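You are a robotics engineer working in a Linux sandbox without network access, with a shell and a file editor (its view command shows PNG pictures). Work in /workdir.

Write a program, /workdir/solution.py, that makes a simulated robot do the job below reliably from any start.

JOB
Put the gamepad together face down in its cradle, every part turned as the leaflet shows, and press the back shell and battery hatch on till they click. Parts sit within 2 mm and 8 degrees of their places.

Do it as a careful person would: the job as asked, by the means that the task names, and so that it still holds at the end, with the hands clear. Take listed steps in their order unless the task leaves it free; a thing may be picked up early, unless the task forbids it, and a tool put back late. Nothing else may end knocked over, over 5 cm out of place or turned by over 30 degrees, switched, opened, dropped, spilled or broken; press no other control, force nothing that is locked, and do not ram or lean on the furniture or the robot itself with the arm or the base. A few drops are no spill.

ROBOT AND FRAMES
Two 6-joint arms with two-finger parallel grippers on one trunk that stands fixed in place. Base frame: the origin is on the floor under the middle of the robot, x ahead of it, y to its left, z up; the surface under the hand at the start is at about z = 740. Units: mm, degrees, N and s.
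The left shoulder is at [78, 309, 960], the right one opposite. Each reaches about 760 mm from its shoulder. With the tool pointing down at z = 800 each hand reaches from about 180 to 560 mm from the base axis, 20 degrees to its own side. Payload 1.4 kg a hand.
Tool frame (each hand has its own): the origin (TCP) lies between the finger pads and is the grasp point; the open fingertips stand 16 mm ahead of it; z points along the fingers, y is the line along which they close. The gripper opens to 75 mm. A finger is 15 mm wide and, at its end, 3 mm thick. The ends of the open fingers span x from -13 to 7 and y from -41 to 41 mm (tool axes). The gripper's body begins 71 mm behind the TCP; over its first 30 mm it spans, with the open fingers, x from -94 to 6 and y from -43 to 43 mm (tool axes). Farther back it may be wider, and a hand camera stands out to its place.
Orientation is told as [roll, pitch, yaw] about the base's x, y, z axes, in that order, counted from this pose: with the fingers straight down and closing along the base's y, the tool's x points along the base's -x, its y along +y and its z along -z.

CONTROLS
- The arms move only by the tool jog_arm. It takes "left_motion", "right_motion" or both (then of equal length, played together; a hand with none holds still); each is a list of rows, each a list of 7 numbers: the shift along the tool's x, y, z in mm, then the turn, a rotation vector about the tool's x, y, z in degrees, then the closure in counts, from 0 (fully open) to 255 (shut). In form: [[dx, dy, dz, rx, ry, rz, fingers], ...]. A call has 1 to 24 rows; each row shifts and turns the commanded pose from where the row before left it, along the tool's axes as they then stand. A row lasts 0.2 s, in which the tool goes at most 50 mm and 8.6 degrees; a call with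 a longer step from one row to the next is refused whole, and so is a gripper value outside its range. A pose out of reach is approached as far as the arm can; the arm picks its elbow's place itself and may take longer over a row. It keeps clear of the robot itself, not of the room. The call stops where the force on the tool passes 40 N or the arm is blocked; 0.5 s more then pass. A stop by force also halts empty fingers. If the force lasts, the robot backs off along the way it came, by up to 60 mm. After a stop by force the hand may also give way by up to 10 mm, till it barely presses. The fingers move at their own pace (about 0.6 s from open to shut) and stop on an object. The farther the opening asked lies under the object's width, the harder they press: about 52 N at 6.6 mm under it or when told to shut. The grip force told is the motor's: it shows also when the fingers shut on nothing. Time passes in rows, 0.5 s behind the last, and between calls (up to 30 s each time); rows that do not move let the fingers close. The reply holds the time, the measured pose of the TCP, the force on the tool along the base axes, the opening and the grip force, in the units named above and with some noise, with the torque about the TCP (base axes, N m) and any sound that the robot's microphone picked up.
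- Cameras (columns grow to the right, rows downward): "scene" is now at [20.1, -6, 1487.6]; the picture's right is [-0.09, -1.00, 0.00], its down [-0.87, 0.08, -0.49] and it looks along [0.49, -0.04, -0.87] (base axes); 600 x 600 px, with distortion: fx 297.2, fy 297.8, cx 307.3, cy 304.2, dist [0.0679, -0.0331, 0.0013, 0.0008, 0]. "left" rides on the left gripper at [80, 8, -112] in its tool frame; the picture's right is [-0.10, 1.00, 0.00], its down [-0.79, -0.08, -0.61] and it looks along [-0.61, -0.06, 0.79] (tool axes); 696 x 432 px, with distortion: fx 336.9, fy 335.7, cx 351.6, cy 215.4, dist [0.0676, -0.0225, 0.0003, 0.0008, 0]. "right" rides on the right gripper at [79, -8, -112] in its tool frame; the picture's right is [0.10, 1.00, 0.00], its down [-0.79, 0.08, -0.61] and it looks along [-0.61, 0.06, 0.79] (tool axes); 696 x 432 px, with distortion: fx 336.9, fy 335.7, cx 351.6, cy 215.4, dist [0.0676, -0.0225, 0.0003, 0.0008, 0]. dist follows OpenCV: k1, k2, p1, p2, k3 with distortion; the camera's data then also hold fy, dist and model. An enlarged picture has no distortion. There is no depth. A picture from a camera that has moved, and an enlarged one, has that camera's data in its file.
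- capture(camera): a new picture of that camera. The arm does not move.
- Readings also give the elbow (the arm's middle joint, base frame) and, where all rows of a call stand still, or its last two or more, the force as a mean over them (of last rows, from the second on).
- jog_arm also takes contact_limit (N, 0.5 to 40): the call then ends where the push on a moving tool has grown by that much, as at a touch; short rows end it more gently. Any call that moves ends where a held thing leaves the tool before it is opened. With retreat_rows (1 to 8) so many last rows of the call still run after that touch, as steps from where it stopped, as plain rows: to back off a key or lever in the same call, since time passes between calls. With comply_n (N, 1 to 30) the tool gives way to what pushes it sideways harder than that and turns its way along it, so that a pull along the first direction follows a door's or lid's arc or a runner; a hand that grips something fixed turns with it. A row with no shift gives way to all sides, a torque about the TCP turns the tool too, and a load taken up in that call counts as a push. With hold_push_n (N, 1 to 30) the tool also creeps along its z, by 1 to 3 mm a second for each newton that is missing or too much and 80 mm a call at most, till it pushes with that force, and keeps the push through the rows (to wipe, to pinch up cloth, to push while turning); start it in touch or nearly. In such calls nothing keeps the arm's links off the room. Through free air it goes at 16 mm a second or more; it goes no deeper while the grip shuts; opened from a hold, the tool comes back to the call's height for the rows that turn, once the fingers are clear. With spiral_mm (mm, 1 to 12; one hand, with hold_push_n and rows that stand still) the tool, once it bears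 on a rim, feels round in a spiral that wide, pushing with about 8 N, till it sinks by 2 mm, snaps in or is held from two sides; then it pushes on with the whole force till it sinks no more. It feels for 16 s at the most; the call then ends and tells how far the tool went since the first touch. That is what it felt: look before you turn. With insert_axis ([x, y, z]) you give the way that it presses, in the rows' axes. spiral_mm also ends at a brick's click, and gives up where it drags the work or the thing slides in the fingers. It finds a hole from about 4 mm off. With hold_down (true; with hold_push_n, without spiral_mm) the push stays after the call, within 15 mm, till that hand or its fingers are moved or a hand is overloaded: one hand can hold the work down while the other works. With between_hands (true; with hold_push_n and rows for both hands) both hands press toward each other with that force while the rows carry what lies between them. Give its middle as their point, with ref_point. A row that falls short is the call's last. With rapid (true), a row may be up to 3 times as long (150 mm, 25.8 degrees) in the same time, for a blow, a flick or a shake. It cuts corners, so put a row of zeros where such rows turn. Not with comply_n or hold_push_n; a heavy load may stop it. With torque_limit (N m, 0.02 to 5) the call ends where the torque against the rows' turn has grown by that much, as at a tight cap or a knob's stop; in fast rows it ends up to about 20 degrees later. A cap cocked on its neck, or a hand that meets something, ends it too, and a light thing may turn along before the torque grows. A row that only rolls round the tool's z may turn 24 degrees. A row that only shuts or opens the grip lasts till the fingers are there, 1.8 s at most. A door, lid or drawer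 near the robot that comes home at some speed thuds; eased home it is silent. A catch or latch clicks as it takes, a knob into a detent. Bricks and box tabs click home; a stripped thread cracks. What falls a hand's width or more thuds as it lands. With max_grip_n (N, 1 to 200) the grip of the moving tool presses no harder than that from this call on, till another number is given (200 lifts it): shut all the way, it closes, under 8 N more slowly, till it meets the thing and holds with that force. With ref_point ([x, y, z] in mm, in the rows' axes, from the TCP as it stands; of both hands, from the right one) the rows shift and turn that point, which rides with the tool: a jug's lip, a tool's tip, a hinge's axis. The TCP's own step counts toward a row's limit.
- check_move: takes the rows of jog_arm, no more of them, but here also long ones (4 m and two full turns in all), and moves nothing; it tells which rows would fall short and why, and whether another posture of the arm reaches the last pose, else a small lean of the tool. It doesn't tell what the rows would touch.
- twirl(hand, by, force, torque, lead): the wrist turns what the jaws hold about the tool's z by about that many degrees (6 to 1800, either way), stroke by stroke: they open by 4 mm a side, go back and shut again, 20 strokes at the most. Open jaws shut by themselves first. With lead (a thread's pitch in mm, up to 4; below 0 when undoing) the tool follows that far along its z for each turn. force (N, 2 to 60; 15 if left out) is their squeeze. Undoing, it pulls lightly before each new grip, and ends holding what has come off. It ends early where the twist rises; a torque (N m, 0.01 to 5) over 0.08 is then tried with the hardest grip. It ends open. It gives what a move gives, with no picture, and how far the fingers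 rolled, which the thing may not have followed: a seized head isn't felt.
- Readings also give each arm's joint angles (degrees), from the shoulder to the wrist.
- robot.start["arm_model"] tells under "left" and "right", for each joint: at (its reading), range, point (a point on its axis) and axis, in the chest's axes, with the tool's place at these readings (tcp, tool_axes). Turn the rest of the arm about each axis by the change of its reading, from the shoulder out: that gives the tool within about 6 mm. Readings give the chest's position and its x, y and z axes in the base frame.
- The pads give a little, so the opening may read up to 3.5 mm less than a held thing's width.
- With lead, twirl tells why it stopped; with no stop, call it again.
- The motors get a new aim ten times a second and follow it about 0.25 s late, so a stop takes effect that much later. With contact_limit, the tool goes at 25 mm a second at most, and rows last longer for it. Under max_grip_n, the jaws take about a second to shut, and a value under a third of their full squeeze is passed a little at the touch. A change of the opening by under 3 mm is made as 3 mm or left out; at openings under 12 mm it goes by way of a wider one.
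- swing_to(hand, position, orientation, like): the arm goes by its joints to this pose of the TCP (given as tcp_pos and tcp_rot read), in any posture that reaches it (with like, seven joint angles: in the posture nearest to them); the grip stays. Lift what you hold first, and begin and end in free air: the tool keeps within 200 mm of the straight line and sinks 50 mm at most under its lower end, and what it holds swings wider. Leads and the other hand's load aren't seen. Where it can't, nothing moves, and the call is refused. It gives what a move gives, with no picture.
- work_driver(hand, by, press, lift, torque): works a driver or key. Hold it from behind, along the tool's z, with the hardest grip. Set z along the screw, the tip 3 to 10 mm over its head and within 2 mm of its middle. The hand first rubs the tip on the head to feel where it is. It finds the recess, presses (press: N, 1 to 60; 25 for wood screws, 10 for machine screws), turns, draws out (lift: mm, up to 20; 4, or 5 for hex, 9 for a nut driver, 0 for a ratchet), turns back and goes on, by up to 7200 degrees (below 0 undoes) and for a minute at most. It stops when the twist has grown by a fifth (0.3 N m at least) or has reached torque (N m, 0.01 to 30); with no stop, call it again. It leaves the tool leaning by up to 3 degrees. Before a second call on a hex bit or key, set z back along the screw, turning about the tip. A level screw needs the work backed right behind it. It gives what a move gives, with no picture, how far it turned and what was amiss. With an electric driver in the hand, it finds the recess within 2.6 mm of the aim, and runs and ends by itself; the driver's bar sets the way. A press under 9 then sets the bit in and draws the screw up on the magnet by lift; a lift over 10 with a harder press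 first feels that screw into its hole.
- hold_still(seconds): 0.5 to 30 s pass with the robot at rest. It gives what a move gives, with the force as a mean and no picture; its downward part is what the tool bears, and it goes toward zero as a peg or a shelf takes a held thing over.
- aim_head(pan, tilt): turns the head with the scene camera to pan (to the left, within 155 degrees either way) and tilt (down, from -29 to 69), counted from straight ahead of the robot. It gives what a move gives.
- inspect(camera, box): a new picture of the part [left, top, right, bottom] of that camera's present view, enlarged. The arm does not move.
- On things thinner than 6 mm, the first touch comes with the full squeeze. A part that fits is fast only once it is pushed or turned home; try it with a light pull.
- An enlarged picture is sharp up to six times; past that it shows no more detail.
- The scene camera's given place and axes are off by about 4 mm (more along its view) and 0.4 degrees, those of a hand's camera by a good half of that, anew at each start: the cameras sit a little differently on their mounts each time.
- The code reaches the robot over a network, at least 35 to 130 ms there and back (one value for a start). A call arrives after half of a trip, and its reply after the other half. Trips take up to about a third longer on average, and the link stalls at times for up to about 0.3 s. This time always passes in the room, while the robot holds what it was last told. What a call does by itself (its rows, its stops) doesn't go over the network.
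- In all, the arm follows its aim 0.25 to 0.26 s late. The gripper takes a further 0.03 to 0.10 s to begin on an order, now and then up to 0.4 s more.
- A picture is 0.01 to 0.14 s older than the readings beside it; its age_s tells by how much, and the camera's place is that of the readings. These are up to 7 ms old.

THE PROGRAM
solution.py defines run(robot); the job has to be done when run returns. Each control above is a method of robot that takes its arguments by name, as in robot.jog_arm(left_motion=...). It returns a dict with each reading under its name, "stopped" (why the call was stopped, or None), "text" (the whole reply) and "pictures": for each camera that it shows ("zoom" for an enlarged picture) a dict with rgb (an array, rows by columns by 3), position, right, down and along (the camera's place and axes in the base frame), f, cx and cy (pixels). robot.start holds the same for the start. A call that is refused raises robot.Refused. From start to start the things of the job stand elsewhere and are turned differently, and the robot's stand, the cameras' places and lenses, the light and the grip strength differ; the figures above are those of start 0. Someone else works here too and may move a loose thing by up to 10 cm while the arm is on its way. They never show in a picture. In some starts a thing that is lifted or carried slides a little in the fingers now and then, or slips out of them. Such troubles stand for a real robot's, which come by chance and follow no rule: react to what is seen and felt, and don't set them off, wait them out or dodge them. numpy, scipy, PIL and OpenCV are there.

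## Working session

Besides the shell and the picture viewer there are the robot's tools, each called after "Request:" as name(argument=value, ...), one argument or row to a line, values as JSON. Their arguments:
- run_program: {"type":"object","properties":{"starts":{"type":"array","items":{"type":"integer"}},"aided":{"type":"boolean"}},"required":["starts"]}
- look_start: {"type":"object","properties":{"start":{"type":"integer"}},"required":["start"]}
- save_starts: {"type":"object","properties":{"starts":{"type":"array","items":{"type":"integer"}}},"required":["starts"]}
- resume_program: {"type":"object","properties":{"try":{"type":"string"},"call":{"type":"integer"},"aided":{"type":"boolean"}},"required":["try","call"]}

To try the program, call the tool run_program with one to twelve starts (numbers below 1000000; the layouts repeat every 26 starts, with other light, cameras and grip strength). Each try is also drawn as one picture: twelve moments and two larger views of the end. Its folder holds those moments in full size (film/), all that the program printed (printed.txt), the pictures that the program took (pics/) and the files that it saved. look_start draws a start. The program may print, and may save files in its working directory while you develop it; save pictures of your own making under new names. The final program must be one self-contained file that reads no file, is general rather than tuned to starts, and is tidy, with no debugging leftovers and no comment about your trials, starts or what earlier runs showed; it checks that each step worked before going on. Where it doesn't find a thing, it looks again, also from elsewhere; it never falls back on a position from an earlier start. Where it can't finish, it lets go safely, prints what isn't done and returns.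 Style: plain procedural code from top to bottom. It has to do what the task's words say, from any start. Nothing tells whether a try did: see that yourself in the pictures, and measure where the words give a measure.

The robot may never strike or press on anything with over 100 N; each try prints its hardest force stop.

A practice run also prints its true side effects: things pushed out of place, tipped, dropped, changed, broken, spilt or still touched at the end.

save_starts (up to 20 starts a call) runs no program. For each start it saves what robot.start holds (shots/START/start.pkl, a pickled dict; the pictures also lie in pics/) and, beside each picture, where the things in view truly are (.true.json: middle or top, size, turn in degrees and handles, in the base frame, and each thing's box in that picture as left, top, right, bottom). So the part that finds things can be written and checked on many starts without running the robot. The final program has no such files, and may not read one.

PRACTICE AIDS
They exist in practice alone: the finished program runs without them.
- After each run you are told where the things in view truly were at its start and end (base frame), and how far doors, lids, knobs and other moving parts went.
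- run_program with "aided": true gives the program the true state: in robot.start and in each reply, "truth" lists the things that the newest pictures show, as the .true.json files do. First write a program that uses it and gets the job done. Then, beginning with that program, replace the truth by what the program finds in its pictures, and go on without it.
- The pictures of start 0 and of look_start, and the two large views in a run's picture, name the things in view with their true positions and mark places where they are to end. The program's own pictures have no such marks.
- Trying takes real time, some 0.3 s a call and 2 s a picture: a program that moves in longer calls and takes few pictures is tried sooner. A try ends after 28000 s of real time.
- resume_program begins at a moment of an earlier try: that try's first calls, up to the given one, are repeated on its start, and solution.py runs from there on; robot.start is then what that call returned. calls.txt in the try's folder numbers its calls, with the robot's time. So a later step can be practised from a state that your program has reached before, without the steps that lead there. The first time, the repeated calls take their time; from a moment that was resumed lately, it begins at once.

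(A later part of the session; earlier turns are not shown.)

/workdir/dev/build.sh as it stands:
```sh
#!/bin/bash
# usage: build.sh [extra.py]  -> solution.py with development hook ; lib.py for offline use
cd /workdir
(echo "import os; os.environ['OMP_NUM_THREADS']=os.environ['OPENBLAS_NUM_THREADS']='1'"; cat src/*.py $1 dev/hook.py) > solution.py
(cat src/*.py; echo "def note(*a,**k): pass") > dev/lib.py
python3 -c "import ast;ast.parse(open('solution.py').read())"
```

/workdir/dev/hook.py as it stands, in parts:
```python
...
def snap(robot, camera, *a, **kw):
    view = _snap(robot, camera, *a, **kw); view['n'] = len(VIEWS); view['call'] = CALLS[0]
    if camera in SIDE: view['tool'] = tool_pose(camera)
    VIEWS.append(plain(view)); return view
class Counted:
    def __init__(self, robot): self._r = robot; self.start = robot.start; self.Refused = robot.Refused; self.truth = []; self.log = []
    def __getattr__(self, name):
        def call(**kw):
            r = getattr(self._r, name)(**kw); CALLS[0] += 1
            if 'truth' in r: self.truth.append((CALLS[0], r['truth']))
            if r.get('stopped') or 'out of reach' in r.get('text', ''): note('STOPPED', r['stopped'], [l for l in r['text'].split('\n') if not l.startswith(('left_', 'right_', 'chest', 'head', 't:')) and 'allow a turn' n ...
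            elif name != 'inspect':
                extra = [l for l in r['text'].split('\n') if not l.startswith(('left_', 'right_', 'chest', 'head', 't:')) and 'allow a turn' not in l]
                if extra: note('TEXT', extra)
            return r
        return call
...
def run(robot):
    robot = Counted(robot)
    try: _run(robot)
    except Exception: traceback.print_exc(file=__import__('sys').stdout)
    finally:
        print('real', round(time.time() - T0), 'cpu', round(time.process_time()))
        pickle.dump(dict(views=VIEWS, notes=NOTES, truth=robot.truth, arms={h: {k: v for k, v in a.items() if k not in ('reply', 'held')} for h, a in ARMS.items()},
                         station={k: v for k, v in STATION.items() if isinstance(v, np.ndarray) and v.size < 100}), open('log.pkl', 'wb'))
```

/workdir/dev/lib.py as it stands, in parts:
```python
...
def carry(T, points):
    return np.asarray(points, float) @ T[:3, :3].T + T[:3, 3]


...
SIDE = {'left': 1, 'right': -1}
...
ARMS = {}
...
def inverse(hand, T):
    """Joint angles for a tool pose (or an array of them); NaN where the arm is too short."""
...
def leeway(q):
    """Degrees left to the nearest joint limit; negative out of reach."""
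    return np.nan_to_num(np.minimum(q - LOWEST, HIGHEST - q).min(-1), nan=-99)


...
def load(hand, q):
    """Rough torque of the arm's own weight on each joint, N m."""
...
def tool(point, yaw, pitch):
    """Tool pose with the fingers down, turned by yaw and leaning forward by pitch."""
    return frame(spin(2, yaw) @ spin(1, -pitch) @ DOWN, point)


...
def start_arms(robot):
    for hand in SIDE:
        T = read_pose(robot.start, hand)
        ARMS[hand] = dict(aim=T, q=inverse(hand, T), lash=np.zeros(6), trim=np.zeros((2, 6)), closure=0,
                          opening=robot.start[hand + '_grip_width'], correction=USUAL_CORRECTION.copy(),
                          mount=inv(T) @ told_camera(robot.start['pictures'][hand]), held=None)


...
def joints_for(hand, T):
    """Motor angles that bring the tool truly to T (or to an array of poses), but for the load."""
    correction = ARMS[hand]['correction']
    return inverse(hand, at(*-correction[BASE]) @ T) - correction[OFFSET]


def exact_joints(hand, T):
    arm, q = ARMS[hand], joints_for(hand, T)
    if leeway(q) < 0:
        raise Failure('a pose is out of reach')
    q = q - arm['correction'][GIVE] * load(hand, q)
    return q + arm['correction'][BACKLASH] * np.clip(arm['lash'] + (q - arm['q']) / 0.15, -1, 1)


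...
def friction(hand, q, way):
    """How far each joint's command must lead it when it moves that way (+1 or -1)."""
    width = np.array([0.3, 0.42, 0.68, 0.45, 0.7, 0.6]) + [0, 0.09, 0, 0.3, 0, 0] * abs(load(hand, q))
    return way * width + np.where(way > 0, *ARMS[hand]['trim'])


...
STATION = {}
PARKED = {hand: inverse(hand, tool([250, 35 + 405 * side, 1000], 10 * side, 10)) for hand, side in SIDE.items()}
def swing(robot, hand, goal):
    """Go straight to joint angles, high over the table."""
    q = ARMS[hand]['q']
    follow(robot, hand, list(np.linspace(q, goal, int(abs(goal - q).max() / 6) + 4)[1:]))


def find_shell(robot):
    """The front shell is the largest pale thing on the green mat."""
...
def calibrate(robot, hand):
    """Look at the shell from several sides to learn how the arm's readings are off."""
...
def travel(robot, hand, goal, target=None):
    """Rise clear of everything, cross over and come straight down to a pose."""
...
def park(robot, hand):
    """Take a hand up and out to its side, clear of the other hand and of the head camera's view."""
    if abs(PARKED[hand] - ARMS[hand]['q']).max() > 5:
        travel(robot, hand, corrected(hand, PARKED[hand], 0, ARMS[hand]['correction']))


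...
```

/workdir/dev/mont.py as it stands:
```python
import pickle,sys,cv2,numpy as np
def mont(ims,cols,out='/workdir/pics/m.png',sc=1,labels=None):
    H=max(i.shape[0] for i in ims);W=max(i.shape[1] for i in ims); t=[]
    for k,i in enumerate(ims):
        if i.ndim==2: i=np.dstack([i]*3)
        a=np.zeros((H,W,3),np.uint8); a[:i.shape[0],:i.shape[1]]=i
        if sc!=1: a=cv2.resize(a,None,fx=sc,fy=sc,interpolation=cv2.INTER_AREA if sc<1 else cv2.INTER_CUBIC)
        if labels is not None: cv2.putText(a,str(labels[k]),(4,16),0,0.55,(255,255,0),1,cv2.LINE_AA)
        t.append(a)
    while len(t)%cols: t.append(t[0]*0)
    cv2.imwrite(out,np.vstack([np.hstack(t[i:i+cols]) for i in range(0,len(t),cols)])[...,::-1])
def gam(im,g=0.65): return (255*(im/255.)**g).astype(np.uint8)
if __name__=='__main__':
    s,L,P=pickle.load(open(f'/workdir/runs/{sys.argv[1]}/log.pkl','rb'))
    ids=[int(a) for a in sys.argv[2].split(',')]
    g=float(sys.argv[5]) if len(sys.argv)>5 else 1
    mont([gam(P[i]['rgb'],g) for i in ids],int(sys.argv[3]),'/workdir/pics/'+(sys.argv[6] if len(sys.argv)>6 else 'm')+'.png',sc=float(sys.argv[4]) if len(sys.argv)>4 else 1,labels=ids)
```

```bash
cd /workdir && grep -v -e candidate -e calibration -e again runs/015_start2/notes.txt | cut -c1-170 | sed -n '5,130p'
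```

```text
c47 calibrated right correction=[-0.35 0.14 0.69 0.87 2.02 -1.39 0.22 0.06 0 0.03 0.22 0.16 -0 -0 -0 0.04 0.05 0 -2.08 7.1 2.71 0.16 0.75 0.93 -0.11 -0.1 -0.03] rms=[1.69
c58 STEP yellow button
c60 examine yellow button #32 score=0.78 off=[0.15 -1.44 2.17 0.53 0.39 -4.22] T=[426.99 119.85 759.24 0.08 0.58 2.84] up=[-0.01 0 1]
c60 plan yellow button left True cost=1.99 pick=1.05 lift=1.02 width=13.20 q=[-25.73 44.28 90 37.27 89.73 -12.6] lean=[-4.41 -0.06]
c63 examine yellow button #33 score=0.67 off=[0.15 1.08 1.02 0.42 0.64 16.01] T=[427.14 120.93 760.26 0.44 1.22 18.85] up=[-0.02 0.01 1]
c63 plan yellow button left True cost=1.61 pick=0.67 lift=1.02 width=13.20 q=[-25.45 44.71 89.03 38.52 89.82 -13.35] lean=[-3.71 -0.02]
c65   settle [1.71 -1.59 0.16 -0.07 -0.51 0.03]
c66   settle [0.6 0.19 0.6 0.23 -0.23 -0.99]
c67   settle [-0.02 -0.68 -0.52 0.04 0.09 0.38]
c68 before closing #34
c69 closed 12.70 13.20 force=13.10
c71 held #35 score=0.37 off=[0.14 1.21 0.79 -9.94 0.82 0.51] at=[2.12 1.21 18.52]
c71 insert yellow button cost=1.52 lift=0.24
c73 base #36 support=0.73 off=[-1.93 -1.57 -0.51 -0.08 0.2 -0.2] total=[-1.93 -1.57 -0.51 -0.08 0.2 -0.2]
c73 held #36 score=0.26 off=[1.05 -0.27 -0.24 1.63 2.65 -0.18] at=[3.18 0.94 18.28]
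c73 observed [1.05 1.13 19.48 -2.91 -0.12 -0]
c75 base #37 support=0.32 off=[-0.48 -0.17 0.22 0.62 0.04 -0.38] total=[-2.41 -1.74 -0.29 0.54 0.25 -0.58]
c75 held #37 score=0.28 off=[-0.54 -0.46 0.57 6.56 -2.25 -1.11] at=[2.64 0.48 18.85]
c75 observed [1.88 0.92 11.06 -2.37 -6.81 0.75]
c75   settle [-2.72 -0.64 -2.61 2.37 6.81 -0.75]
c76   settle [1.22 0.23 0.31 2.43 6.11 0.35]
c77   settle [-0.12 -0.75 1.3 2.21 6.43 -0.93]
c78   settle [0.46 0.42 0.3 2.52 6.33 -0.1]
c80 base #38 support=0.27 off=[0.24 0.13 0.35 -0.27 0.16 0.17] total=[-2.17 -1.61 0.06 0.27 0.41 -0.41]
c80 held #38 score=0.31 off=[-0.01 0.01 0.04 2.26 -0.27 -0] at=[2.63 0.49 18.89]
c80 observed [-0.69 -0.3 8.17 -3.17 -8.63 0]
c80   settle [-0.36 0.69 -0.25 3.17 8.63 -0]
c81   settle [0.9 -1.02 0.28 2.76 8.62 1.33]
c82   settle [-1.15 0.08 0.03 2.94 8.91 -0.35]
c83   settle [0.78 0.95 -0.19 3.2 8.65 1.34]
c86 base #39 support=0.36 off=[0.21 0.41 -0.73 -0.07 -0.58 -0.58] total=[-1.96 -1.21 -0.67 0.21 -0.17 -1]
c86 held #39 score=0.28 off=[-0.62 0.01 1.29 -0.98 2.01 0.36] at=[2.01 0.5 20.18]
c86 observed [5.23 -2.86 6.73 -1.7 1.55 0.57]
c89 base #40 support=0.74 off=[0.49 -0.02 0.3 -0.32 0.3 0.75] total=[-1.47 -1.22 -0.36 -0.11 0.13 -0.24]
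c89 held #40 score=0.29 off=[0.73 0.02 -1.37 0.48 -0.08 -0.18] at=[2.74 0.52 18.81]
c89 observed [-2.25 0.85 8.55 0.45 -0.42 -0.46]
c89   settle [2.2 -0.91 -0.05 -0.45 0.42 0.46]
c90   settle [1.15 -0.06 0.35 -0.3 0.82 1.64]
c91   settle [-0.11 0.63 0.29 -0.18 1.04 0.33]
c92   settle [-0.19 -0.65 0.39 -0.53 1.11 0.99]
c94 base #41 support=0.74 off=[0.24 0.46 -0.07 0.09 0.05 0.02] total=[-1.23 -0.77 -0.44 -0.02 0.18 -0.22]
c94 held #41 score=0.30 off=[0.01 0.02 0 -0.4 -0.01 -0.01] at=[2.75 0.54 18.81]
c94 observed [-0.31 -1.58 8.2 0.22 -0.73 -0.78]
c94   settle [0.22 1.55 -0.2 -0.22 0.73 0.78]
c95   settle [0.93 0.46 0.12 -0.54 0.73 1.72]
c96   settle [0.45 0.44 0.23 -0.56 0.83 0.97]
c97   settle [-0.38 -0.33 0.27 -0.91 1.08 0.66]
c100 base #42 support=0.25 off=[0.38 -0.12 0.76 -0.25 -0.2 0.53] total=[-0.84 -0.89 0.32 -0.28 -0.02 0.31]
c100 held #42 score=0.19 off=[-1.05 -0.07 1.41 0.53 -2.82 -0.03] at=[1.7 0.47 20.22]
c100 observed [0.11 -0.52 1.36 0.29 -0.04 -0.56]
c104 base #43 support=0.71 off=[0.58 -0.04 0.51 0.17 0.03 -0.85] total=[-0.27 -0.93 0.84 -0.1 0.01 -0.54]
c104 SEAT yellow button #43 score=0.56 off=[0.52 -0.17 -0.47 -1.31 -0.03 -8.22]
c104 STEP green button
c106 examine green button #44 score=0.72 off=[-4.02 2.19 0.62 0.77 2.15 -3.98] T=[239.39 247.99 747.69 0.58 2.39 -0.48] up=[-0.04 0.01 1]
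c106 plan green button left True cost=3.18 pick=0.82 lift=2.50 width=13.20 q=[-11.57 29.55 130.31 33.15 93.68 -9.8] lean=[17.39 0.57]
c109 examine green button #45 score=0.69 off=[-2.36 -0.11 2.2 -0.75 -1.79 -6.17] T=[237.03 247.88 749.9 -0.04 0.57 -6.65] up=[-0.01 -0 1]
c109 plan green button left True cost=3.03 pick=0.60 lift=2.50 width=13.20 q=[-7.67 31.13 129.07 35.44 96.43 -14.11] lean=[20.56 0.08]
c111   settle [0.98 0.09 -0.76 0.08 -0.24 0.1]
c112   settle [1.69 0.02 -0.54 0.35 -0.27 0.41]
c113   settle [1.57 -0.08 0.04 0.46 -0.27 0.57]
c114   settle [0.18 -0.01 0.14 0.59 0.11 0.78]
c115   settle [1.38 0.4 0.11 0.02 -0.13 -0.04]
c116   settle [0.54 -0.98 -0.1 0.04 0.21 0.76]
c117   settle [0.43 -0.21 -0.16 -0.31 0.15 -0.14]
c118 before closing #46
c119 closed 12.00 13.20 force=12.10
c121 held #47 score=0.55 off=[-0.39 0.4 0.05 -0.57 0.84 -0.08] at=[-0.86 0.4 18.59]
c121 insert green button cost=1.85 lift=1.49
c124 base #48 support=0.73 off=[-0.64 0.23 0.09 0.04 -0.04 -0.53] total=[-0.64 0.23 0.09 0.04 -0.04 -0.53]
c124 held #48 score=0.74 off=[-0.13 0.05 0.34 -0.53 0.75 -0.16] at=[-0.99 0.45 18.92]
c124 observed [0.09 1.12 17.68 0.14 -0.71 -0.05]
c126 base #49 support=0.30 off=[-0.11 -0.12 -0.8 -0.19 -0.03 0.03] total=[-0.75 0.11 -0.71 -0.14 -0.08 -0.5]
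c126 held #49 score=0.66 off=[0.01 0.02 -0.05 -0.16 -0.04 -0.02] at=[-0.98 0.47 18.88]
c126 observed [-1.07 4.51 10.5 0.36 0.46 0.06]
c126   settle [1.12 -4.55 -2 -0.36 -0.46 -0.06]
c127   settle [-0.57 0.42 -0.77 0.67 -0.41 -0.08]
c128   settle [-0.45 0.39 -0.13 1.09 -0.04 -0.99]
c129   settle [0.03 0.17 -0.02 1.22 -0.01 -1.43]
c130 base #50 support=0.72 off=[0.62 0.51 0.98 -0.02 0.12 -0.05] total=[-0.13 0.62 0.27 -0.16 0.04 -0.55]
c130 held #50 score=0.60 off=[-2.54 -0.04 1.2 -1.28 -14.87 0.09] at=[-3.51 0.43 20.07]
c130 observed [-3 -1.16 5.04 -12.58 9.6 1.11]
c130   settle [4.15 2.69 2.68 12.58 -9.6 -1.11]
c131   settle [-0.02 1.11 0.32 11.15 -9.11 0.24]
c132   settle [0.22 0.58 0.26 11.33 -8.85 -0.41]
c133   settle [0.36 0.42 0.26 11.39 -8.76 -0.62]
c136 base #51 support=0.68 off=[-0.59 -0.13 0.62 0.14 0.08 -0.11] total=[-0.72 0.49 0.89 -0.02 0.12 -0.66]
c136 held #51 score=0.60 off=[-0.49 -0.02 -1.01 -0.59 -9.92 -0.36] at=[-4 0.41 19.06]
c136 observed [-0.51 -0.73 3.61 -7.49 6.65 0.61]
c140 base #52 support=0.75 off=[-0.12 0.55 0.81 0.08 -0.05 -0.03] total=[-0.84 1.04 1.7 0.06 0.07 -0.69]
c140 SEAT green button #52 score=0.61 off=[0.96 0.14 2.86 0.25 -4.49 -6.49]
c140 STEP red button
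c142 examine red button #53 score=0.61 off=[-2.53 1.87 2.88 0.63 0.27 -9.08] T=[278.54 140.21 759.96 0.53 0.68 -13.16] up=[-0.01 0.01 1]
c142 plan red button left True cost=1.25 pick=0.73 lift=0.60 width=13.20 q=[-36.66 25.56 123.86 27.28 90.65 -7.57] lean=[0.83 0.24]
c145 examine red button #54 score=0.51 off=[-0.73 -0.74 -1.64 -0.37 0.7 -16.92] T=[277.8 139.47 758.32 0.17 1.26 -30.08] up=[-0.02 -0 1]
c145 plan red button left True cost=1.73 pick=1.24 lift=1.12 width=13.20 q=[-33.75 29.86 119 32.95 92.65 -17.64] lean=[6.25 0.17]
c147   settle [0.42 -1.14 -1.58 0.08 0.16 -0.08]
c148   settle [0.66 0.37 1.14 0.23 -0.02 -0.91]
c149   settle [-0.09 0.39 0.6 0.4 0.09 -0.31]
c150   settle [-0.26 -0.06 0.38 0.17 0.04 0.25]
c151 before closing #55
c152 closed 12.00 13.20 force=19.50
c154 held #56 score=0.35 off=[0.45 0.37 -1.84 1.29 0.23 0.11] at=[2.01 0.36 14.93]
c154 insert red button cost=1.14 lift=2.40
c156 base #57 support=0.69 off=[-0.55 -1.76 -0.03 -0.08 0 -0.32] total=[-0.55 -1.76 -0.03 -0.08 0 -0.32]
c156 held #57 score=0.31 off=[-0.05 -0.02 0.18 -0.06 -0.07 0.11] at=[1.96 0.34 15.12]
c156 observed [-1.82 1.59 18.84 0.24 0.14 0.38]
c158 base #58 support=0.29 off=[0.28 0.12 -0.18 0.01 0.14 0.26] total=[-0.27 -1.64 -0.21 -0.07 0.14 -0.06]
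c158 held #58 score=0.31 off=[-0.52 -0.04 0.95 -1.34 0.15 -0.03] at=[1.44 0.3 16.06]
c158 observed [0.14 -0.39 8.94 0.65 0.89 -0.63]
c158   settle [-0.03 0.31 -0.44 -0.65 -0.89 0.63]
c159 base #59 support=0.30 off=[0.1 0.08 -0.2 0.01 0.05 0.12] total=[-0.17 -1.56 -0.41 -0.06 0.19 0.07]
c159 held #59 score=0.31 off=[0.01 -0 -0 -0.15 0.07 -0.09] at=[1.45 0.3 16.06]
c159 observed [0.04 -0.5 9.07 0.7 1.01 -0.69]
c159   settle [0.09 0.41 -1.07 -0.7 -1.01 0.69]
c160   settle [0.31 -1.02 -0.43 -1.05 -0.92 1.01]
c161   settle [-0.17 -0.93 1.04 -1.41 -1.12 -0.56]
c162   settle [0.45 -0.33 1.19 -1.25 -1.32 -0.75]
c165 base #60 support=0.65 off=[-0.09 0.33 1.22 0.17 -0.27 0.04] total=[-0.27 -1.22 0.81 0.1 -0.08 0.11]
c165 held #60 score=0.30 off=[1.07 0.11 -1.5 -0.88 -1.32 -0.36] at=[2.52 0.41 14.56]
c165 observed [-1.08 -0.86 2.57 1.55 0.18 0.22]
c169 base #61 support=0.68 off=[-1.02 -0.66 0.32 -0.23 0.21 -0.1] total=[-1.29 -1.88 1.13 -0.13 0.14 0.01]
c169 SEAT red button #61 score=0.50 off=[-2.07 -2.15 6.02 -1.32 -7.79 -2.68]
c169 STEP purple button
c171 examine purple button #62 score=0.65 off=[-1.49 1.44 0.58 0.19 1.44 -6.94] T=[402.88 255.55 757.64 0.2 1.62 0.09] up=[-0.03 0 1]
c171 plan purple button left True cost=3.24 pick=1.20 lift=2.50 width=13.20 q=[9.3 40.71 106.1 38.89 108.58 -63.61] lean=[20.22 1.62]
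c174 examine purple button #63 score=0.45 off=[0.19 -1.52 1.99 0.2 -1.42 5.11] T=[403.08 254.03 759.63 0.33 0.21 5.21] up=[-0 0.01 1]
```

```bash
cd /workdir/dev && python3 off.py 015_start2 35,36,37,39,42,48,49,50,61 3 0.66
```

```text
(no output)
```

View /workdir/pics/m.png

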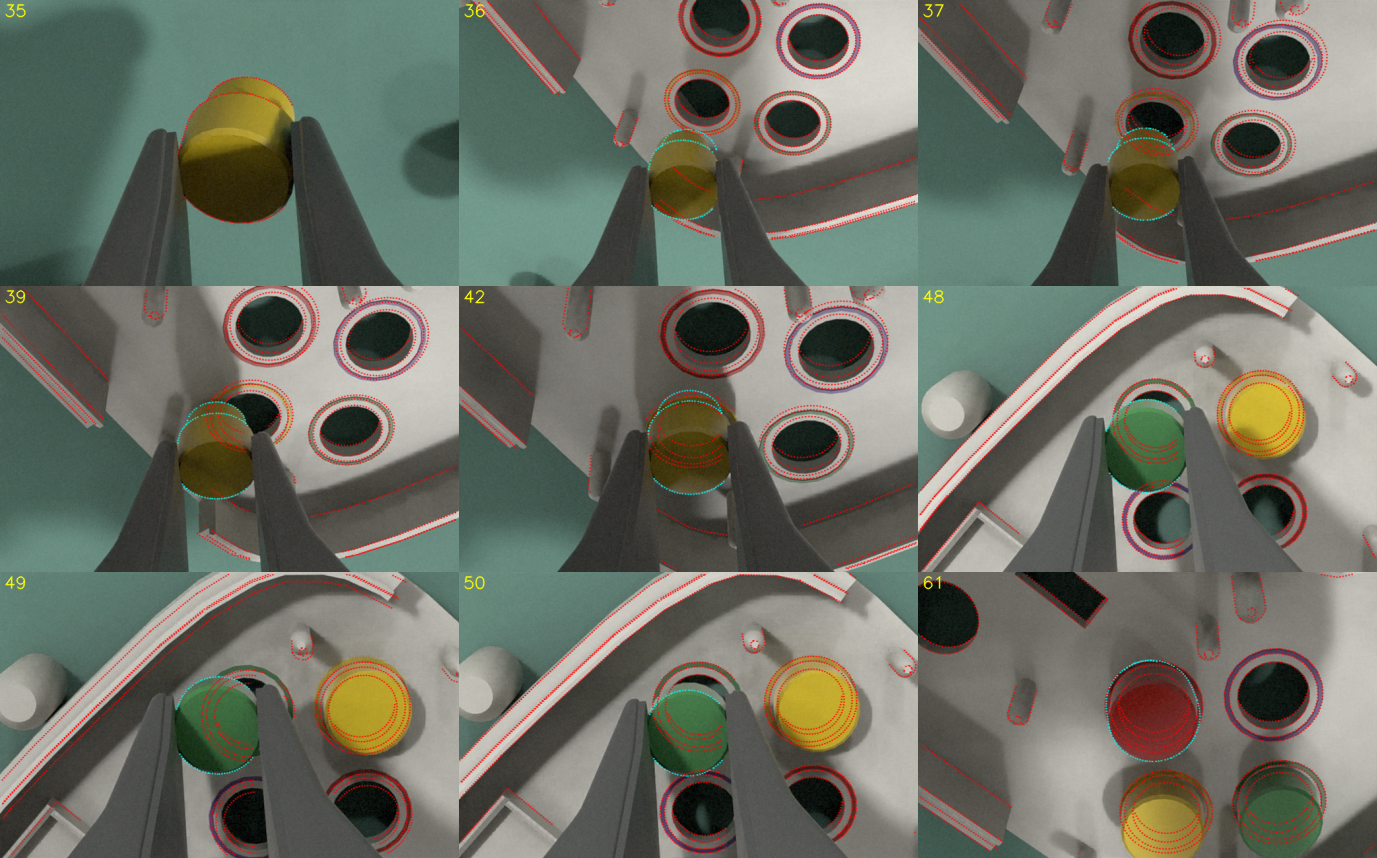

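```bash
cd /workdir && grep -e STEP -e observed -e SEAT -e FAIL -e TEXT -e STOP -e insert runs/015_start2/notes.txt | cut -c1-110 | sed -n '28,100p'; grep calibrated runs/015_start2/notes.txt; cat dev/t9.py | head -70
```

```text
c188 observed [2.11 0.14 8.69 0.28 -0.53 0.16]
c191 observed [1.05 -0.51 8.26 -1.35 -1.36 -1.79]
c196 observed [0.95 -1.13 4.78 0.13 -0.61 0.39]
c199 observed [3 -0.28 9.99 0.3 -0.05 0.32]
c203 observed [0.96 -0.56 7.7 -1.62 -0.86 -1.77]
c207 observed [0.99 -1.9 5.45 -3.63 2.05 0.35]
c210 observed [-1.23 -1.29 11.38 -1.07 2.26 0.59]
c215 observed [-0.68 -0.21 9.22 -7.96 3.75 -0.5]
c221 observed [1.66 0.74 -0.14 6.3 -5.16 -0.07]
c225 SEAT purple button #76 score=0.45 off=[0.1 -0.61 3.75 1.37 -3.07 -8.01]
c225 STEP menu button
c240 insert menu button cost=0.43 lift=0.00
c243 observed [-1.08 4.46 15.08 0.92 0.38 0.8]
c245 observed [-2.27 0.56 7.31 -0.14 0.28 0.01]
c248 observed [-0.22 0.93 6.76 -0.3 -0.01 -1.19]
c254 observed [0.07 0.04 0.99 -10 0.94 -0.66]
c258 SEAT menu button #85 score=0.58 off=[0.93 2.96 7.58 -5.27 0.84 0.03]
c258 STEP menu button
c271 insert menu button cost=0.53 lift=0.00
c273 observed [-2.63 1.59 16.28 -0.84 0.71 1.18]
c275 observed [-0.1 1.86 9.11 0.75 0.08 0.27]
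c277 observed [-1.02 1.01 7.21 0.18 0.48 -0.8]
c283 observed [-0.38 0.2 0.27 -4.29 -0.35 -0.28]
c287 SEAT menu button #94 score=0.69 off=[-0.17 2.14 5.01 -8.63 1.67 0.15]
c287 STEP white button
c300 insert white button cost=1.78 lift=0.12
c302 observed [1.04 3.71 16.94 0.01 0.07 0.17]
c304 observed [-1.08 -0.66 9.34 0.69 0.86 -0.16]
c309 observed [2.58 -2.06 8.2 1.01 -1.02 3.65]
c315 observed [0.91 -0.15 -2.29 0.13 -2.62 -0.15]
c319 SEAT white button #103 score=0.37 off=[-0.79 -0.44 0.58 -0.65 0.1 -4.98]
c319 STEP direction pad
c336 insert direction pad cost=inf lift=5.70
c358 insert direction pad cost=0.75 lift=0.56
c360 observed [-5.74 2.26 15.39 1.09 1.14 0.4]
c362 observed [-1.78 1.86 7.06 0.88 -0.08 -0.68]
c367 observed [0.07 0.69 8.73 0.44 -1.12 0.99]
c373 observed [-0.55 0.72 5.28 -0.05 -0.38 0.48]
c376 observed [-1.01 1.25 7.51 0.57 0.69 -0.36]
c381 observed [-0.55 1.29 7.41 0.3 -0.15 0.47]
c387 observed [-0.38 0.16 0.59 -0.25 -0.07 -0.01]
c391 SEAT direction pad #120 score=0.59 off=[-0.6 -0.36 0.3 -6.95 2.02 -10.22]
c25 calibrated left correction=[-0.57 -0.24 1.16 3.23 -0.75 -1.5 0.13 0.07 0.05 0.08 0.17 0.1 0 -0.01 -0.01 0.17 0.06 0 18.08 1.25 0.14 0.85 -1.18 0.84 -0.07 -0.04 -0.24] rms=[0.94 1.19 1.17 0.79 0.63 1.15]
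c47 calibrated right correction=[-0.35 0.14 0.69 0.87 2.02 -1.39 0.22 0.06 0 0.03 0.22 0.16 -0 -0 -0 0.04 0.05 0 -2.08 7.1 2.71 0.16 0.75 0.93 -0.11 -0.1 -0.03] rms=[1.69 1.23 1.01 0.35 0.53 1.14]

def qread(r,h):
    q0=joints_of(r,h); T=pose_of(r,h); F,Pj,A=fk(h,q0,True)
    J=np.vstack([np.radians(np.cross(A,F[:3,3]-Pj)).T,A.T])
    e=np.r_[T[:3,3]-F[:3,3],Rot.from_matrix(T[:3,:3]@F[:3,:3].T).as_rotvec(degrees=True)]
    return q0+np.linalg.solve(J.T@J+np.eye(6),J.T@e)
C={}; Q={}; D=[]
def both(robot,goal,tag,n=None,settle=1,step=25):
    n=n or max(len(jpath(h,C[h],goal[h],step,6)) for h in SIDE); rows={}
    for h in SIDE:
        Ts=[fk(h,C[h]+(goal[h]-C[h])*i/n) for i in range(n+1)]; Ts+=[Ts[-1]]*settle
        rows[h]=[rowof(a,b,0) for a,b in zip(Ts,Ts[1:])]
    for i in range(0,n+settle,24):
        r=robot.jog_arm(left_motion=rows['left'][i:i+24],right_motion=rows['right'][i:i+24])
        if r['stopped'] or 'out of reach' in r['text']: raise RuntimeError(r['text'])
    for h in SIDE:
        q=qread(r,h); D.append(dict(h=h,tag=tag,c0=C[h].copy(),c=goal[h].copy(),q0=Q[h].copy(),q=q,r=strip(r))); C[h]=goal[h].copy(); Q[h]=q

def seq(robot,qs,tag,rapid=False):
    rows={}
    for h in SIDE:
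        Ts=[fk(h,q) for q in [C[h]]+list(qs[h])]; rows[h]=[rowof(a,b,0) for a,b in zip(Ts,Ts[1:])]
    r=robot.jog_arm(left_motion=rows['left'],right_motion=rows['right'],rapid=rapid)
    if r['stopped'] or 'out of reach' in r['text']: raise RuntimeError(r['text'])
    for h in SIDE:
        q=qread(r,h); D.append(dict(h=h,tag=tag,c0=C[h].copy(),c=qs[h][-1].copy(),q0=Q[h].copy(),q=q,r=strip(r))); C[h]=qs[h][-1].copy(); Q[h]=q
def run(robot):
    rng=np.random.default_rng(int(abs(robot.start['right_tcp_pos'][1])*10))
    DB=np.array([.4,1.1,.6,.45,.65,.65])
    try:
        for h in SIDE: Q[h]=qread(robot.start,h); C[h]=ik(h,pose_of(robot.start,h))
        for k in range(2):
            base={}
            for h in SIDE:
                while True:
                    p=np.array([rng.uniform(380,500),SIDE[h]*rng.uniform(150,300),rng.uniform(825,850)])
                    az=np.degrees(np.arctan2(p[1]-300*SIDE[h],p[0]-60))
                    T=tool(p,az+rng.uniform(-50,50),rng.uniform(5,25)); q=ik(h,T)
                    if q is not None and q[2]>45 and np.all(q>LO+8) and np.all(q<HI-8): break
                base[h]=q
            both(robot,base,'big',settle=2)
            d={h:rng.choice([-1,1],6) for h in SIDE}
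            for n in (1,4,14):
                for i in range(5):
                    seq(robot,{h:[base[h]-d[h]*(DB*2+1)*f for f in [.5,1,1]+list(np.arange(n)[::-1]/n)+[0]] for h in SIDE},f'rep{n}',True)
            for i in range(8):
                seq(robot,{h:[base[h]+d[h]*.05*i-d[h]*(DB*2+1)*f for f in [.5,1,1]+list(np.arange(4)[::-1]/4)+[0]] for h in SIDE},f'shift',True)
            top={h:C[h].copy() for h in SIDE}
            for f in (.3,.6,.9,1.2,1.5,1.2,.9,.6,.3,.9,1.5,.3,1):
                seq(robot,{h:[top[h]-d[h]*DB*f]*2 for h in SIDE},f'in{f}')
            for i in range(6):
                seq(robot,{h:[base[h]+d[h]*DB*f*(-1)**j for j,f in enumerate(np.r_[np.linspace(2.2,.7,16),0,0])] for h in SIDE},f'dith',True)
            for i in range(6):
                seq(robot,{h:[base[h]+d[h]*DB*f*(-1)**(j//2) for j,f in enumerate(np.r_[np.linspace(1.7,.7,22),0,0])] for h in SIDE},f'dith2',True)
            for a in (1,1.2,1.4,1.6,1.8,2,2.2):
                seq(robot,{h:[base[h]+d[h]*DB*f for f in (a,0,0)] for h in SIDE},f'pulse{a}',True)
    finally:
        pickle.dump(D,open('log.pkl','wb'))
```

```bash
cd /workdir/dev && python3 - <<'E'
import pickle,numpy as np
np.set_printoptions(precision=2,suppress=True,linewidth=200)
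D=pickle.load(open('../runs/011_start0/log.pkl','rb'))
D=[d for d in D if d['h']=='left']; n=len(D)//2
for d in D[:n]:
    if d['tag'].startswith(('rep4','shift','in','pulse','dith')): print(f"{d['tag']:9s}",'c',d['c']-D[0]['c'],'q',d['q']-D[0]['c'])
print(D[0]['c'])
E
```

```text
Traceback (most recent call last):
  File "<stdin>", line 3, in <module>
FileNotFoundError: [Errno 2] No such file or directory: '../runs/011_start0/log.pkl'
```

```bash
cd /workdir/dev && ls ../runs/010_start0 ../runs/011_start0 ../runs/009_start0; python3 - <<'E'
import pickle,numpy as np
np.set_printoptions(precision=2,suppress=True,linewidth=200,floatmode='fixed',sign=' ')
D=pickle.load(open('../runs/010_start0/log.pkl','rb'))
D=[d for d in D if d['h']=='left']; n=len(D)//2
for d in D[:n]:
    if d['tag'].startswith(('rep4','shift','in','pulse','dith')): print(f"{d['tag']:8s}",d['c']-D[0]['c'],d['q']-D[0]['c'])
print(D[0]['c'])
E
```

```text
../runs/009_start0:
calls.txt
film
film.png
log.pkl
pics
printed.txt
solution.py

../runs/010_start0:
calls.txt
film
film.png
log.pkl
pics
printed.txt
solution.py

../runs/011_start0:
calls.txt
film
film.png
pics
printed.txt
solution.py
rep4     [ 0.00  0.00  0.00  0.00  0.00  0.00] [ 0.45 -0.91 -0.75 -0.46 -0.64 -0.70]
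rep4     [ 0.00  0.00  0.00  0.00  0.00  0.00] [ 0.51 -1.10 -0.52 -0.52 -0.59 -0.62]
rep4     [ 0.00  0.00  0.00  0.00  0.00  0.00] [ 0.40 -1.00 -0.53 -0.52 -0.65 -0.58]
rep4     [ 0.00  0.00  0.00  0.00  0.00  0.00] [ 0.34 -1.13 -0.59 -0.45 -0.57 -0.61]
rep4     [ 0.00  0.00  0.00  0.00  0.00  0.00] [ 0.29 -1.00 -0.68 -0.37 -0.67 -0.82]
shift    [ 0.00  0.00  0.00  0.00  0.00  0.00] [ 0.21 -1.30 -0.47 -0.56 -0.77 -0.76]
shift    [-0.05  0.05  0.05  0.05  0.05  0.05] [ 0.16 -1.14 -0.53 -0.43 -0.77 -0.84]
shift    [-0.10  0.10  0.10  0.10  0.10  0.10] [-0.00 -1.40  0.00 -0.66 -0.78 -0.92]
shift    [-0.15  0.15  0.15  0.15  0.15  0.15] [ 0.07 -1.36 -0.16 -0.39 -0.58 -0.69]
shift    [-0.20  0.20  0.20  0.20  0.20  0.20] [-0.09 -1.16 -0.36 -0.12 -0.71 -0.87]
shift    [-0.25  0.25  0.25  0.25  0.25  0.25] [-0.20 -1.05 -0.20 -0.22 -0.70 -0.98]
shift    [-0.30  0.30  0.30  0.30  0.30  0.30] [-0.26 -1.18  0.01 -0.35 -0.57 -0.81]
shift    [-0.35  0.35  0.35  0.35  0.35  0.35] [-0.20 -0.86 -0.41  0.12 -0.37 -0.49]
in0.3    [-0.23  0.02  0.17  0.21  0.16  0.15] [-0.27 -0.90 -0.38  0.16 -0.46 -0.53]
in0.6    [-0.11 -0.31 -0.01  0.08 -0.04 -0.04] [-0.26 -0.93 -0.36  0.15 -0.46 -0.52]
in0.9    [ 0.01 -0.64 -0.19 -0.05 -0.23 -0.24] [-0.28 -0.91 -0.41  0.19 -0.56 -0.53]
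in1.2    [ 0.13 -0.97 -0.37 -0.19 -0.43 -0.43] [-0.25 -0.94 -0.43  0.21 -0.54 -0.71]
in1.5    [ 0.25 -1.30 -0.55 -0.32 -0.62 -0.62] [-0.14 -1.00 -0.44  0.21 -0.55 -0.76]
in1.2    [ 0.13 -0.97 -0.37 -0.19 -0.43 -0.43] [-0.20 -0.96 -0.46  0.22 -0.56 -0.73]
in0.9    [ 0.01 -0.64 -0.19 -0.05 -0.23 -0.24] [-0.27 -0.94 -0.41  0.16 -0.54 -0.72]
in0.6    [-0.11 -0.31 -0.01  0.08 -0.04 -0.04] [-0.29 -0.91 -0.38  0.14 -0.50 -0.73]
in0.3    [-0.23  0.02  0.17  0.21  0.16  0.15] [-0.34 -0.89 -0.37  0.16 -0.49 -0.71]
in0.9    [ 0.01 -0.64 -0.19 -0.05 -0.23 -0.24] [-0.27 -0.92 -0.36  0.15 -0.51 -0.72]
in1.5    [ 0.25 -1.30 -0.55 -0.32 -0.62 -0.62] [-0.11 -0.93 -0.46  0.26 -0.55 -0.74]
in0.3    [-0.23  0.02  0.17  0.21  0.16  0.15] [-0.32 -0.91 -0.15  0.14 -0.49 -0.70]
in1      [ 0.05 -0.75 -0.25 -0.10 -0.30 -0.30] [-0.29 -0.91 -0.23  0.18 -0.53 -0.74]
dith     [ 0.00  0.00  0.00  0.00  0.00  0.00] [-0.30 -0.74  0.33  0.36 -0.30 -0.41]
dith     [ 0.00  0.00  0.00  0.00  0.00  0.00] [-0.35 -0.26  0.23  0.43 -0.17 -0.44]
dith     [ 0.00  0.00  0.00  0.00  0.00  0.00] [-0.37 -0.03  0.23  0.48 -0.07 -0.40]
dith     [ 0.00  0.00  0.00  0.00  0.00  0.00] [-0.37 -0.03  0.13  0.58 -0.07 -0.50]
dith     [ 0.00  0.00  0.00  0.00  0.00  0.00] [-0.39 -0.03  0.11  0.54 -0.09 -0.51]
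dith     [ 0.00  0.00  0.00  0.00  0.00  0.00] [-0.40 -0.02  0.06  0.57 -0.08 -0.52]
dith2    [ 0.00  0.00  0.00  0.00  0.00  0.00] [-0.42 -0.20 -0.07  0.66 -0.19 -0.52]
dith2    [ 0.00  0.00  0.00  0.00  0.00  0.00] [-0.40 -0.15 -0.04  0.50 -0.18 -0.41]
dith2    [ 0.00  0.00  0.00  0.00  0.00  0.00] [-0.42 -0.17  0.05  0.41 -0.15 -0.52]
dith2    [ 0.00  0.00  0.00  0.00  0.00  0.00] [-0.46 -0.14  0.10  0.44 -0.13 -0.49]
dith2    [ 0.00  0.00  0.00  0.00  0.00  0.00] [-0.48 -0.20 -0.00  0.39 -0.19 -0.56]
dith2    [ 0.00  0.00  0.00  0.00  0.00  0.00] [-0.45 -0.19  0.23  0.35 -0.14 -0.54]
pulse1   [ 0.00  0.00  0.00  0.00  0.00  0.00] [-0.53 -0.19  0.23  0.35 -0.14 -0.53]
pulse1.2 [ 0.00  0.00  0.00  0.00  0.00  0.00] [-0.49 -0.18  0.23  0.35 -0.20 -0.56]
pulse1.4 [ 0.00  0.00  0.00  0.00  0.00  0.00] [-0.49 -0.21  0.24  0.36 -0.15 -0.51]
pulse1.6 [ 0.00  0.00  0.00  0.00  0.00  0.00] [-0.45 -0.21  0.26  0.37 -0.17 -0.44]
pulse1.8 [ 0.00  0.00  0.00  0.00  0.00  0.00] [-0.59 -0.12  0.25  0.48 -0.15 -0.47]
pulse2   [ 0.00  0.00  0.00  0.00  0.00  0.00] [-0.49  0.11  0.22  0.45 -0.07 -0.41]
pulse2.2 [ 0.00  0.00  0.00  0.00  0.00  0.00] [-0.42  0.03  0.36  0.51  0.02 -0.23]
[-12.17  25.03 108.77  30.35  88.67  -4.67]
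```

```bash
cd /workdir && python3 - <<'E'
p='dev/hook.py'; s=open(p).read()
s=s.replace("class Counted:","""MOVES = []
_command = command
def command(robot, hand, aims, **kw):
    q0, a0 = ARMS[hand]['q'].copy(), inverse(hand, ARMS[hand]['aim'])
    ok = _command(robot, hand, aims, **kw); r = ARMS[hand]['reply']
    MOVES.append(dict(call=CALLS[0], hand=hand, q0=q0, a0=a0, aims=np.array(aims), q=ARMS[hand]['q'].copy(), lash=ARMS[hand]['lash'].copy(), force=r[hand + '_force'], opening=r[hand + '_grip_width'], tag=TAG[0]))
    return ok
TAG = ['']
class Counted:""")
s=s.replace("dict(views=VIEWS,","dict(moves=MOVES, views=VIEWS,")
open(p,'w').write(s)
E
cat > dev/r2.py <<'E'
def run(robot):
    start_arms(robot); rng=np.random.default_rng(1)
    for hand in SIDE: swing(robot, hand, PARKED[hand])
    find_shell(robot)
    for hand in SIDE:
        calibrate(robot, hand)
        p=carry(STATION['cradle'],[0,40*SIDE[hand],45]); bearing=np.degrees(np.arctan2(p[1]-300*SIDE[hand],p[0]-60))
        for pitch in range(0,40,5):
            T=tool(p,bearing+20,pitch)
            if leeway(joints_for(hand,T))>25: break
        travel(robot,hand,T); base=exact_joints(hand,T); W=friction(hand,base,np.ones(6))
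        go=lambda *a: command(robot,hand,[base+x for x in a])
        def pic(): snap(robot,hand,carry(STATION['cradle'],[0,30*SIDE[hand],0]),30)
        TAG[0]='init'; go(-2*W-1,-2*W-1); go(0*W,0*W)
        TAG[0]='stairs'
        for k in list(range(1,11))+list(range(9,-21,-1)): go(0.1*k+0*W)
        TAG[0]='direct'; x=-2+0*W
        for k in range(45):
            way=rng.choice([-1,1],6); way=np.where(x>1.5,-1,np.where(x<-1.5,1,way)); step=rng.choice([0.1,0.2,0.3,0.5,0.8,1.3],6); n=(1,2,4)[k%3]
            q=ARMS[hand]['q']-base; x=q+way*(W+step)
            go(*[q+way*(W+step*(i+1)/n) for i in range(n)],x)
        TAG[0]='pulse'
        for k in range(30):
            q=ARMS[hand]['q']-base; way=np.where(q>0.5,-1,np.where(q<-0.5,1,rng.choice([-1,1],6)))
            go(q,q,q+way*(W+rng.uniform(0,0.9,6)),q+way*W*0.5,q+way*W*0.5)
        for j,d in ((0,0.12),(4,0.25),(3,0.2)):
            TAG[0]='init'; go(-2*W-.5,-2*W-.5); go(0*W,0*W); TAG[0]=f'joint{j}'; pic()
            for k in list(range(-1,-12,-1))+list(range(-10,1)): go(d*k*np.eye(6)[j]); pic()
        TAG[0]=''; park(robot,hand)
E
dev/build.sh dev/r2.py
```

```text
(no output)
```

Request:
run_program(
  starts=[0,2],
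)

```text
start 0: the program ran to its end; ended at 44 s after 27 calls; force stops 0; side effects: none; picture: runs/016_start0/film.png
truly, at the start (base frame, mm): pad button middle [373.0, 71.0, 757.0], turned -142.0 degrees; pad button middle [369.0, 248.0, 757.0], turned 126.0 degrees; pad button middle [615.0, 226.0, 757.0], turned 110.0 degrees; home button middle [534.0, -22.0, 757.0], turned 8.0 degrees; pad button middle [505.0, 213.0, 757.0], turned -83.0 degrees; large contact pad middle [550.0, 195.0, 759.0], turned -82.0 degrees; shoulder button middle [637.0, 255.0, 756.0], turned -3.0 degrees; rumble motor middle [397.0, -165.0, 758.0], turned -80.0 degrees; menu button middle [434.0, 247.0, 757.0], turned 6.0 degrees; large contact pad middle [550.0, 125.0, 759.0], turned -102.0 degrees; shoulder button middle [603.0, 88.0, 756.0], turned 79.0 degrees; rumble motor middle [377.0, -230.0, 758.0], turned -138.0 degrees; direction pad middle [510.0, 254.0, 757.0], turned 42.0 degrees; small contact pad middle [615.0, 165.0, 759.0], turned -98.0 degrees; gamepad circuit board middle [600.0, -65.0, 760.0], turned -86.0 degrees; penlight cell middle [444.0, -201.0, 760.0], turned 96.0 degrees
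truly, at the end (base frame, mm): pad button middle [373.0, 71.0, 757.0], turned -142.0 degrees; pad button middle [369.0, 248.0, 757.0], turned 126.0 degrees; home button middle [534.0, -22.0, 757.0], turned 8.0 degrees; large contact pad middle [550.0, 195.0, 759.0], turned -82.0 degrees; shoulder button middle [637.0, 255.0, 756.0], turned -3.0 degrees; rumble motor middle [397.0, -165.0, 758.0], turned -80.0 degrees; large contact pad middle [550.0, 125.0, 759.0], turned -102.0 degrees; shoulder button middle [603.0, 88.0, 756.0], turned 79.0 degrees; rumble motor middle [377.0, -230.0, 758.0], turned -138.0 degrees; small contact pad middle [615.0, 165.0, 759.0], turned -98.0 degrees; gamepad circuit board middle [600.0, -65.0, 760.0], turned -86.0 degrees; penlight cell middle [444.0, -201.0, 760.0], turned 96.0 degrees; penlight cell middle [539.0, -167.0, 757.0], turned -120.0 degrees; gamepad back shell middle [583.0, -319.0, 760.0], turned -46.0 degrees; battery hatch middle [432.0, -320.0, 758.0], turned 35.0 degrees; gamepad front shell middle [452.0, -30.0, 767.0], turned -90.0 degrees
Traceback (most recent call last):
  File "solution.py", line 1762, in run
    try: _run(robot)
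         ~~~~^^^^^^^
  File "solution.py", line 1698, in run
    TAG[0]='init'; go(-2*W-1,-2*W-1); go(0*W,0*W)
                   ~~^^^^^^^^^^^^^^^
  File "solution.py", line 1696, in <lambda>
    go=lambda *a: command(robot,hand,[base+x for x in a])
                  ~~~~~~~^^^^^^^^^^^^^^^^^^^^^^^^^^^^^^^^
  File "solution.py", line 1743, in command
    ok = _command(robot, hand, aims, **kw); r = ARMS[hand]['reply']
  File "solution.py", line 223, in command
    reply = arm['reply'] = robot.jog_arm(**{hand + '_motion': rows}, **options)
                           ~~~~~~~~~~~~~^^^^^^^^^^^^^^^^^^^^^^^^^^^^^^^^^^^^^^^
  File "solution.py", line 1751, in call
    r = getattr(self._r, name)(**kw); CALLS[0] += 1
Refused: row 1 steps farther than a row can; nothing moved
real 42 cpu 8

start 2: the program ran to its end; ended at 44 s after 27 calls; force stops 0; side effects: none; picture: runs/016_start2/film.png
truly, at the start (base frame, mm): pad button middle [243.0, 246.0, 747.0], turned 119.0 degrees; pad button middle [282.0, 138.0, 757.0], turned 91.0 degrees; pad button middle [406.0, 256.0, 757.0], turned -1.0 degrees; home button middle [464.0, 154.0, 757.0], turned 130.0 degrees; pad button middle [430.0, 122.0, 757.0], turned 1.0 degrees; menu button middle [312.0, 352.0, 757.0], turned 51.0 degrees; large contact pad middle [450.0, 295.0, 759.0], turned -82.0 degrees; shoulder button middle [442.0, 26.0, 756.0], turned 80.0 degrees; rumble motor middle [273.0, -152.0, 758.0], turned 5.0 degrees; menu button middle [457.0, 351.0, 757.0], turned -67.0 degrees; large contact pad middle [450.0, 225.0, 759.0], turned -102.0 degrees; shoulder button middle [495.0, 204.0, 756.0], turned 83.0 degrees; rumble motor middle [472.0, -148.0, 758.0], turned 105.0 degrees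; direction pad middle [395.0, 338.0, 757.0], turned 22.0 degrees; small contact pad middle [515.0, 265.0, 759.0], turned -98.0 degrees; gamepad circuit board middle [500.0, 35.0, 760.0], turned -86.0 degrees
truly, at the end (base frame, mm): pad button middle [243.0, 246.0, 747.0], turned 119.0 degrees; pad button middle [282.0, 138.0, 757.0], turned 91.0 degrees; pad button middle [406.0, 256.0, 757.0], turned -1.0 degrees; home button middle [464.0, 154.0, 757.0], turned 130.0 degrees; pad button middle [430.0, 122.0, 757.0], turned 1.0 degrees; menu button middle [312.0, 352.0, 757.0], turned 51.0 degrees; large contact pad middle [450.0, 295.0, 759.0], turned -82.0 degrees; shoulder button middle [442.0, 26.0, 756.0], turned 80.0 degrees; rumble motor middle [273.0, -152.0, 758.0], turned 5.0 degrees; menu button middle [457.0, 351.0, 757.0], turned -67.0 degrees; large contact pad middle [450.0, 225.0, 759.0], turned -102.0 degrees; shoulder button middle [495.0, 204.0, 756.0], turned 83.0 degrees; rumble motor middle [472.0, -148.0, 758.0], turned 105.0 degrees; direction pad middle [395.0, 338.0, 757.0], turned 22.0 degrees; small contact pad middle [515.0, 265.0, 759.0], turned -98.0 degrees; gamepad circuit board middle [500.0, 35.0, 760.0], turned -86.0 degrees
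Traceback (most recent call last):
  File "solution.py", line 1762, in run
    try: _run(robot)
         ~~~~^^^^^^^
  File "solution.py", line 1698, in run
    TAG[0]='init'; go(-2*W-1,-2*W-1); go(0*W,0*W)
                   ~~^^^^^^^^^^^^^^^
  File "solution.py", line 1696, in <lambda>
    go=lambda *a: command(robot,hand,[base+x for x in a])
                  ~~~~~~~^^^^^^^^^^^^^^^^^^^^^^^^^^^^^^^^
  File "solution.py", line 1743, in command
    ok = _command(robot, hand, aims, **kw); r = ARMS[hand]['reply']
  File "solution.py", line 223, in command
    reply = arm['reply'] = robot.jog_arm(**{hand + '_motion': rows}, **options)
                           ~~~~~~~~~~~~~^^^^^^^^^^^^^^^^^^^^^^^^^^^^^^^^^^^^^^^
  File "solution.py", line 1751, in call
    r = getattr(self._r, name)(**kw); CALLS[0] += 1
Refused: row 1 steps farther than a row can; nothing moved
real 42 cpu 8
```

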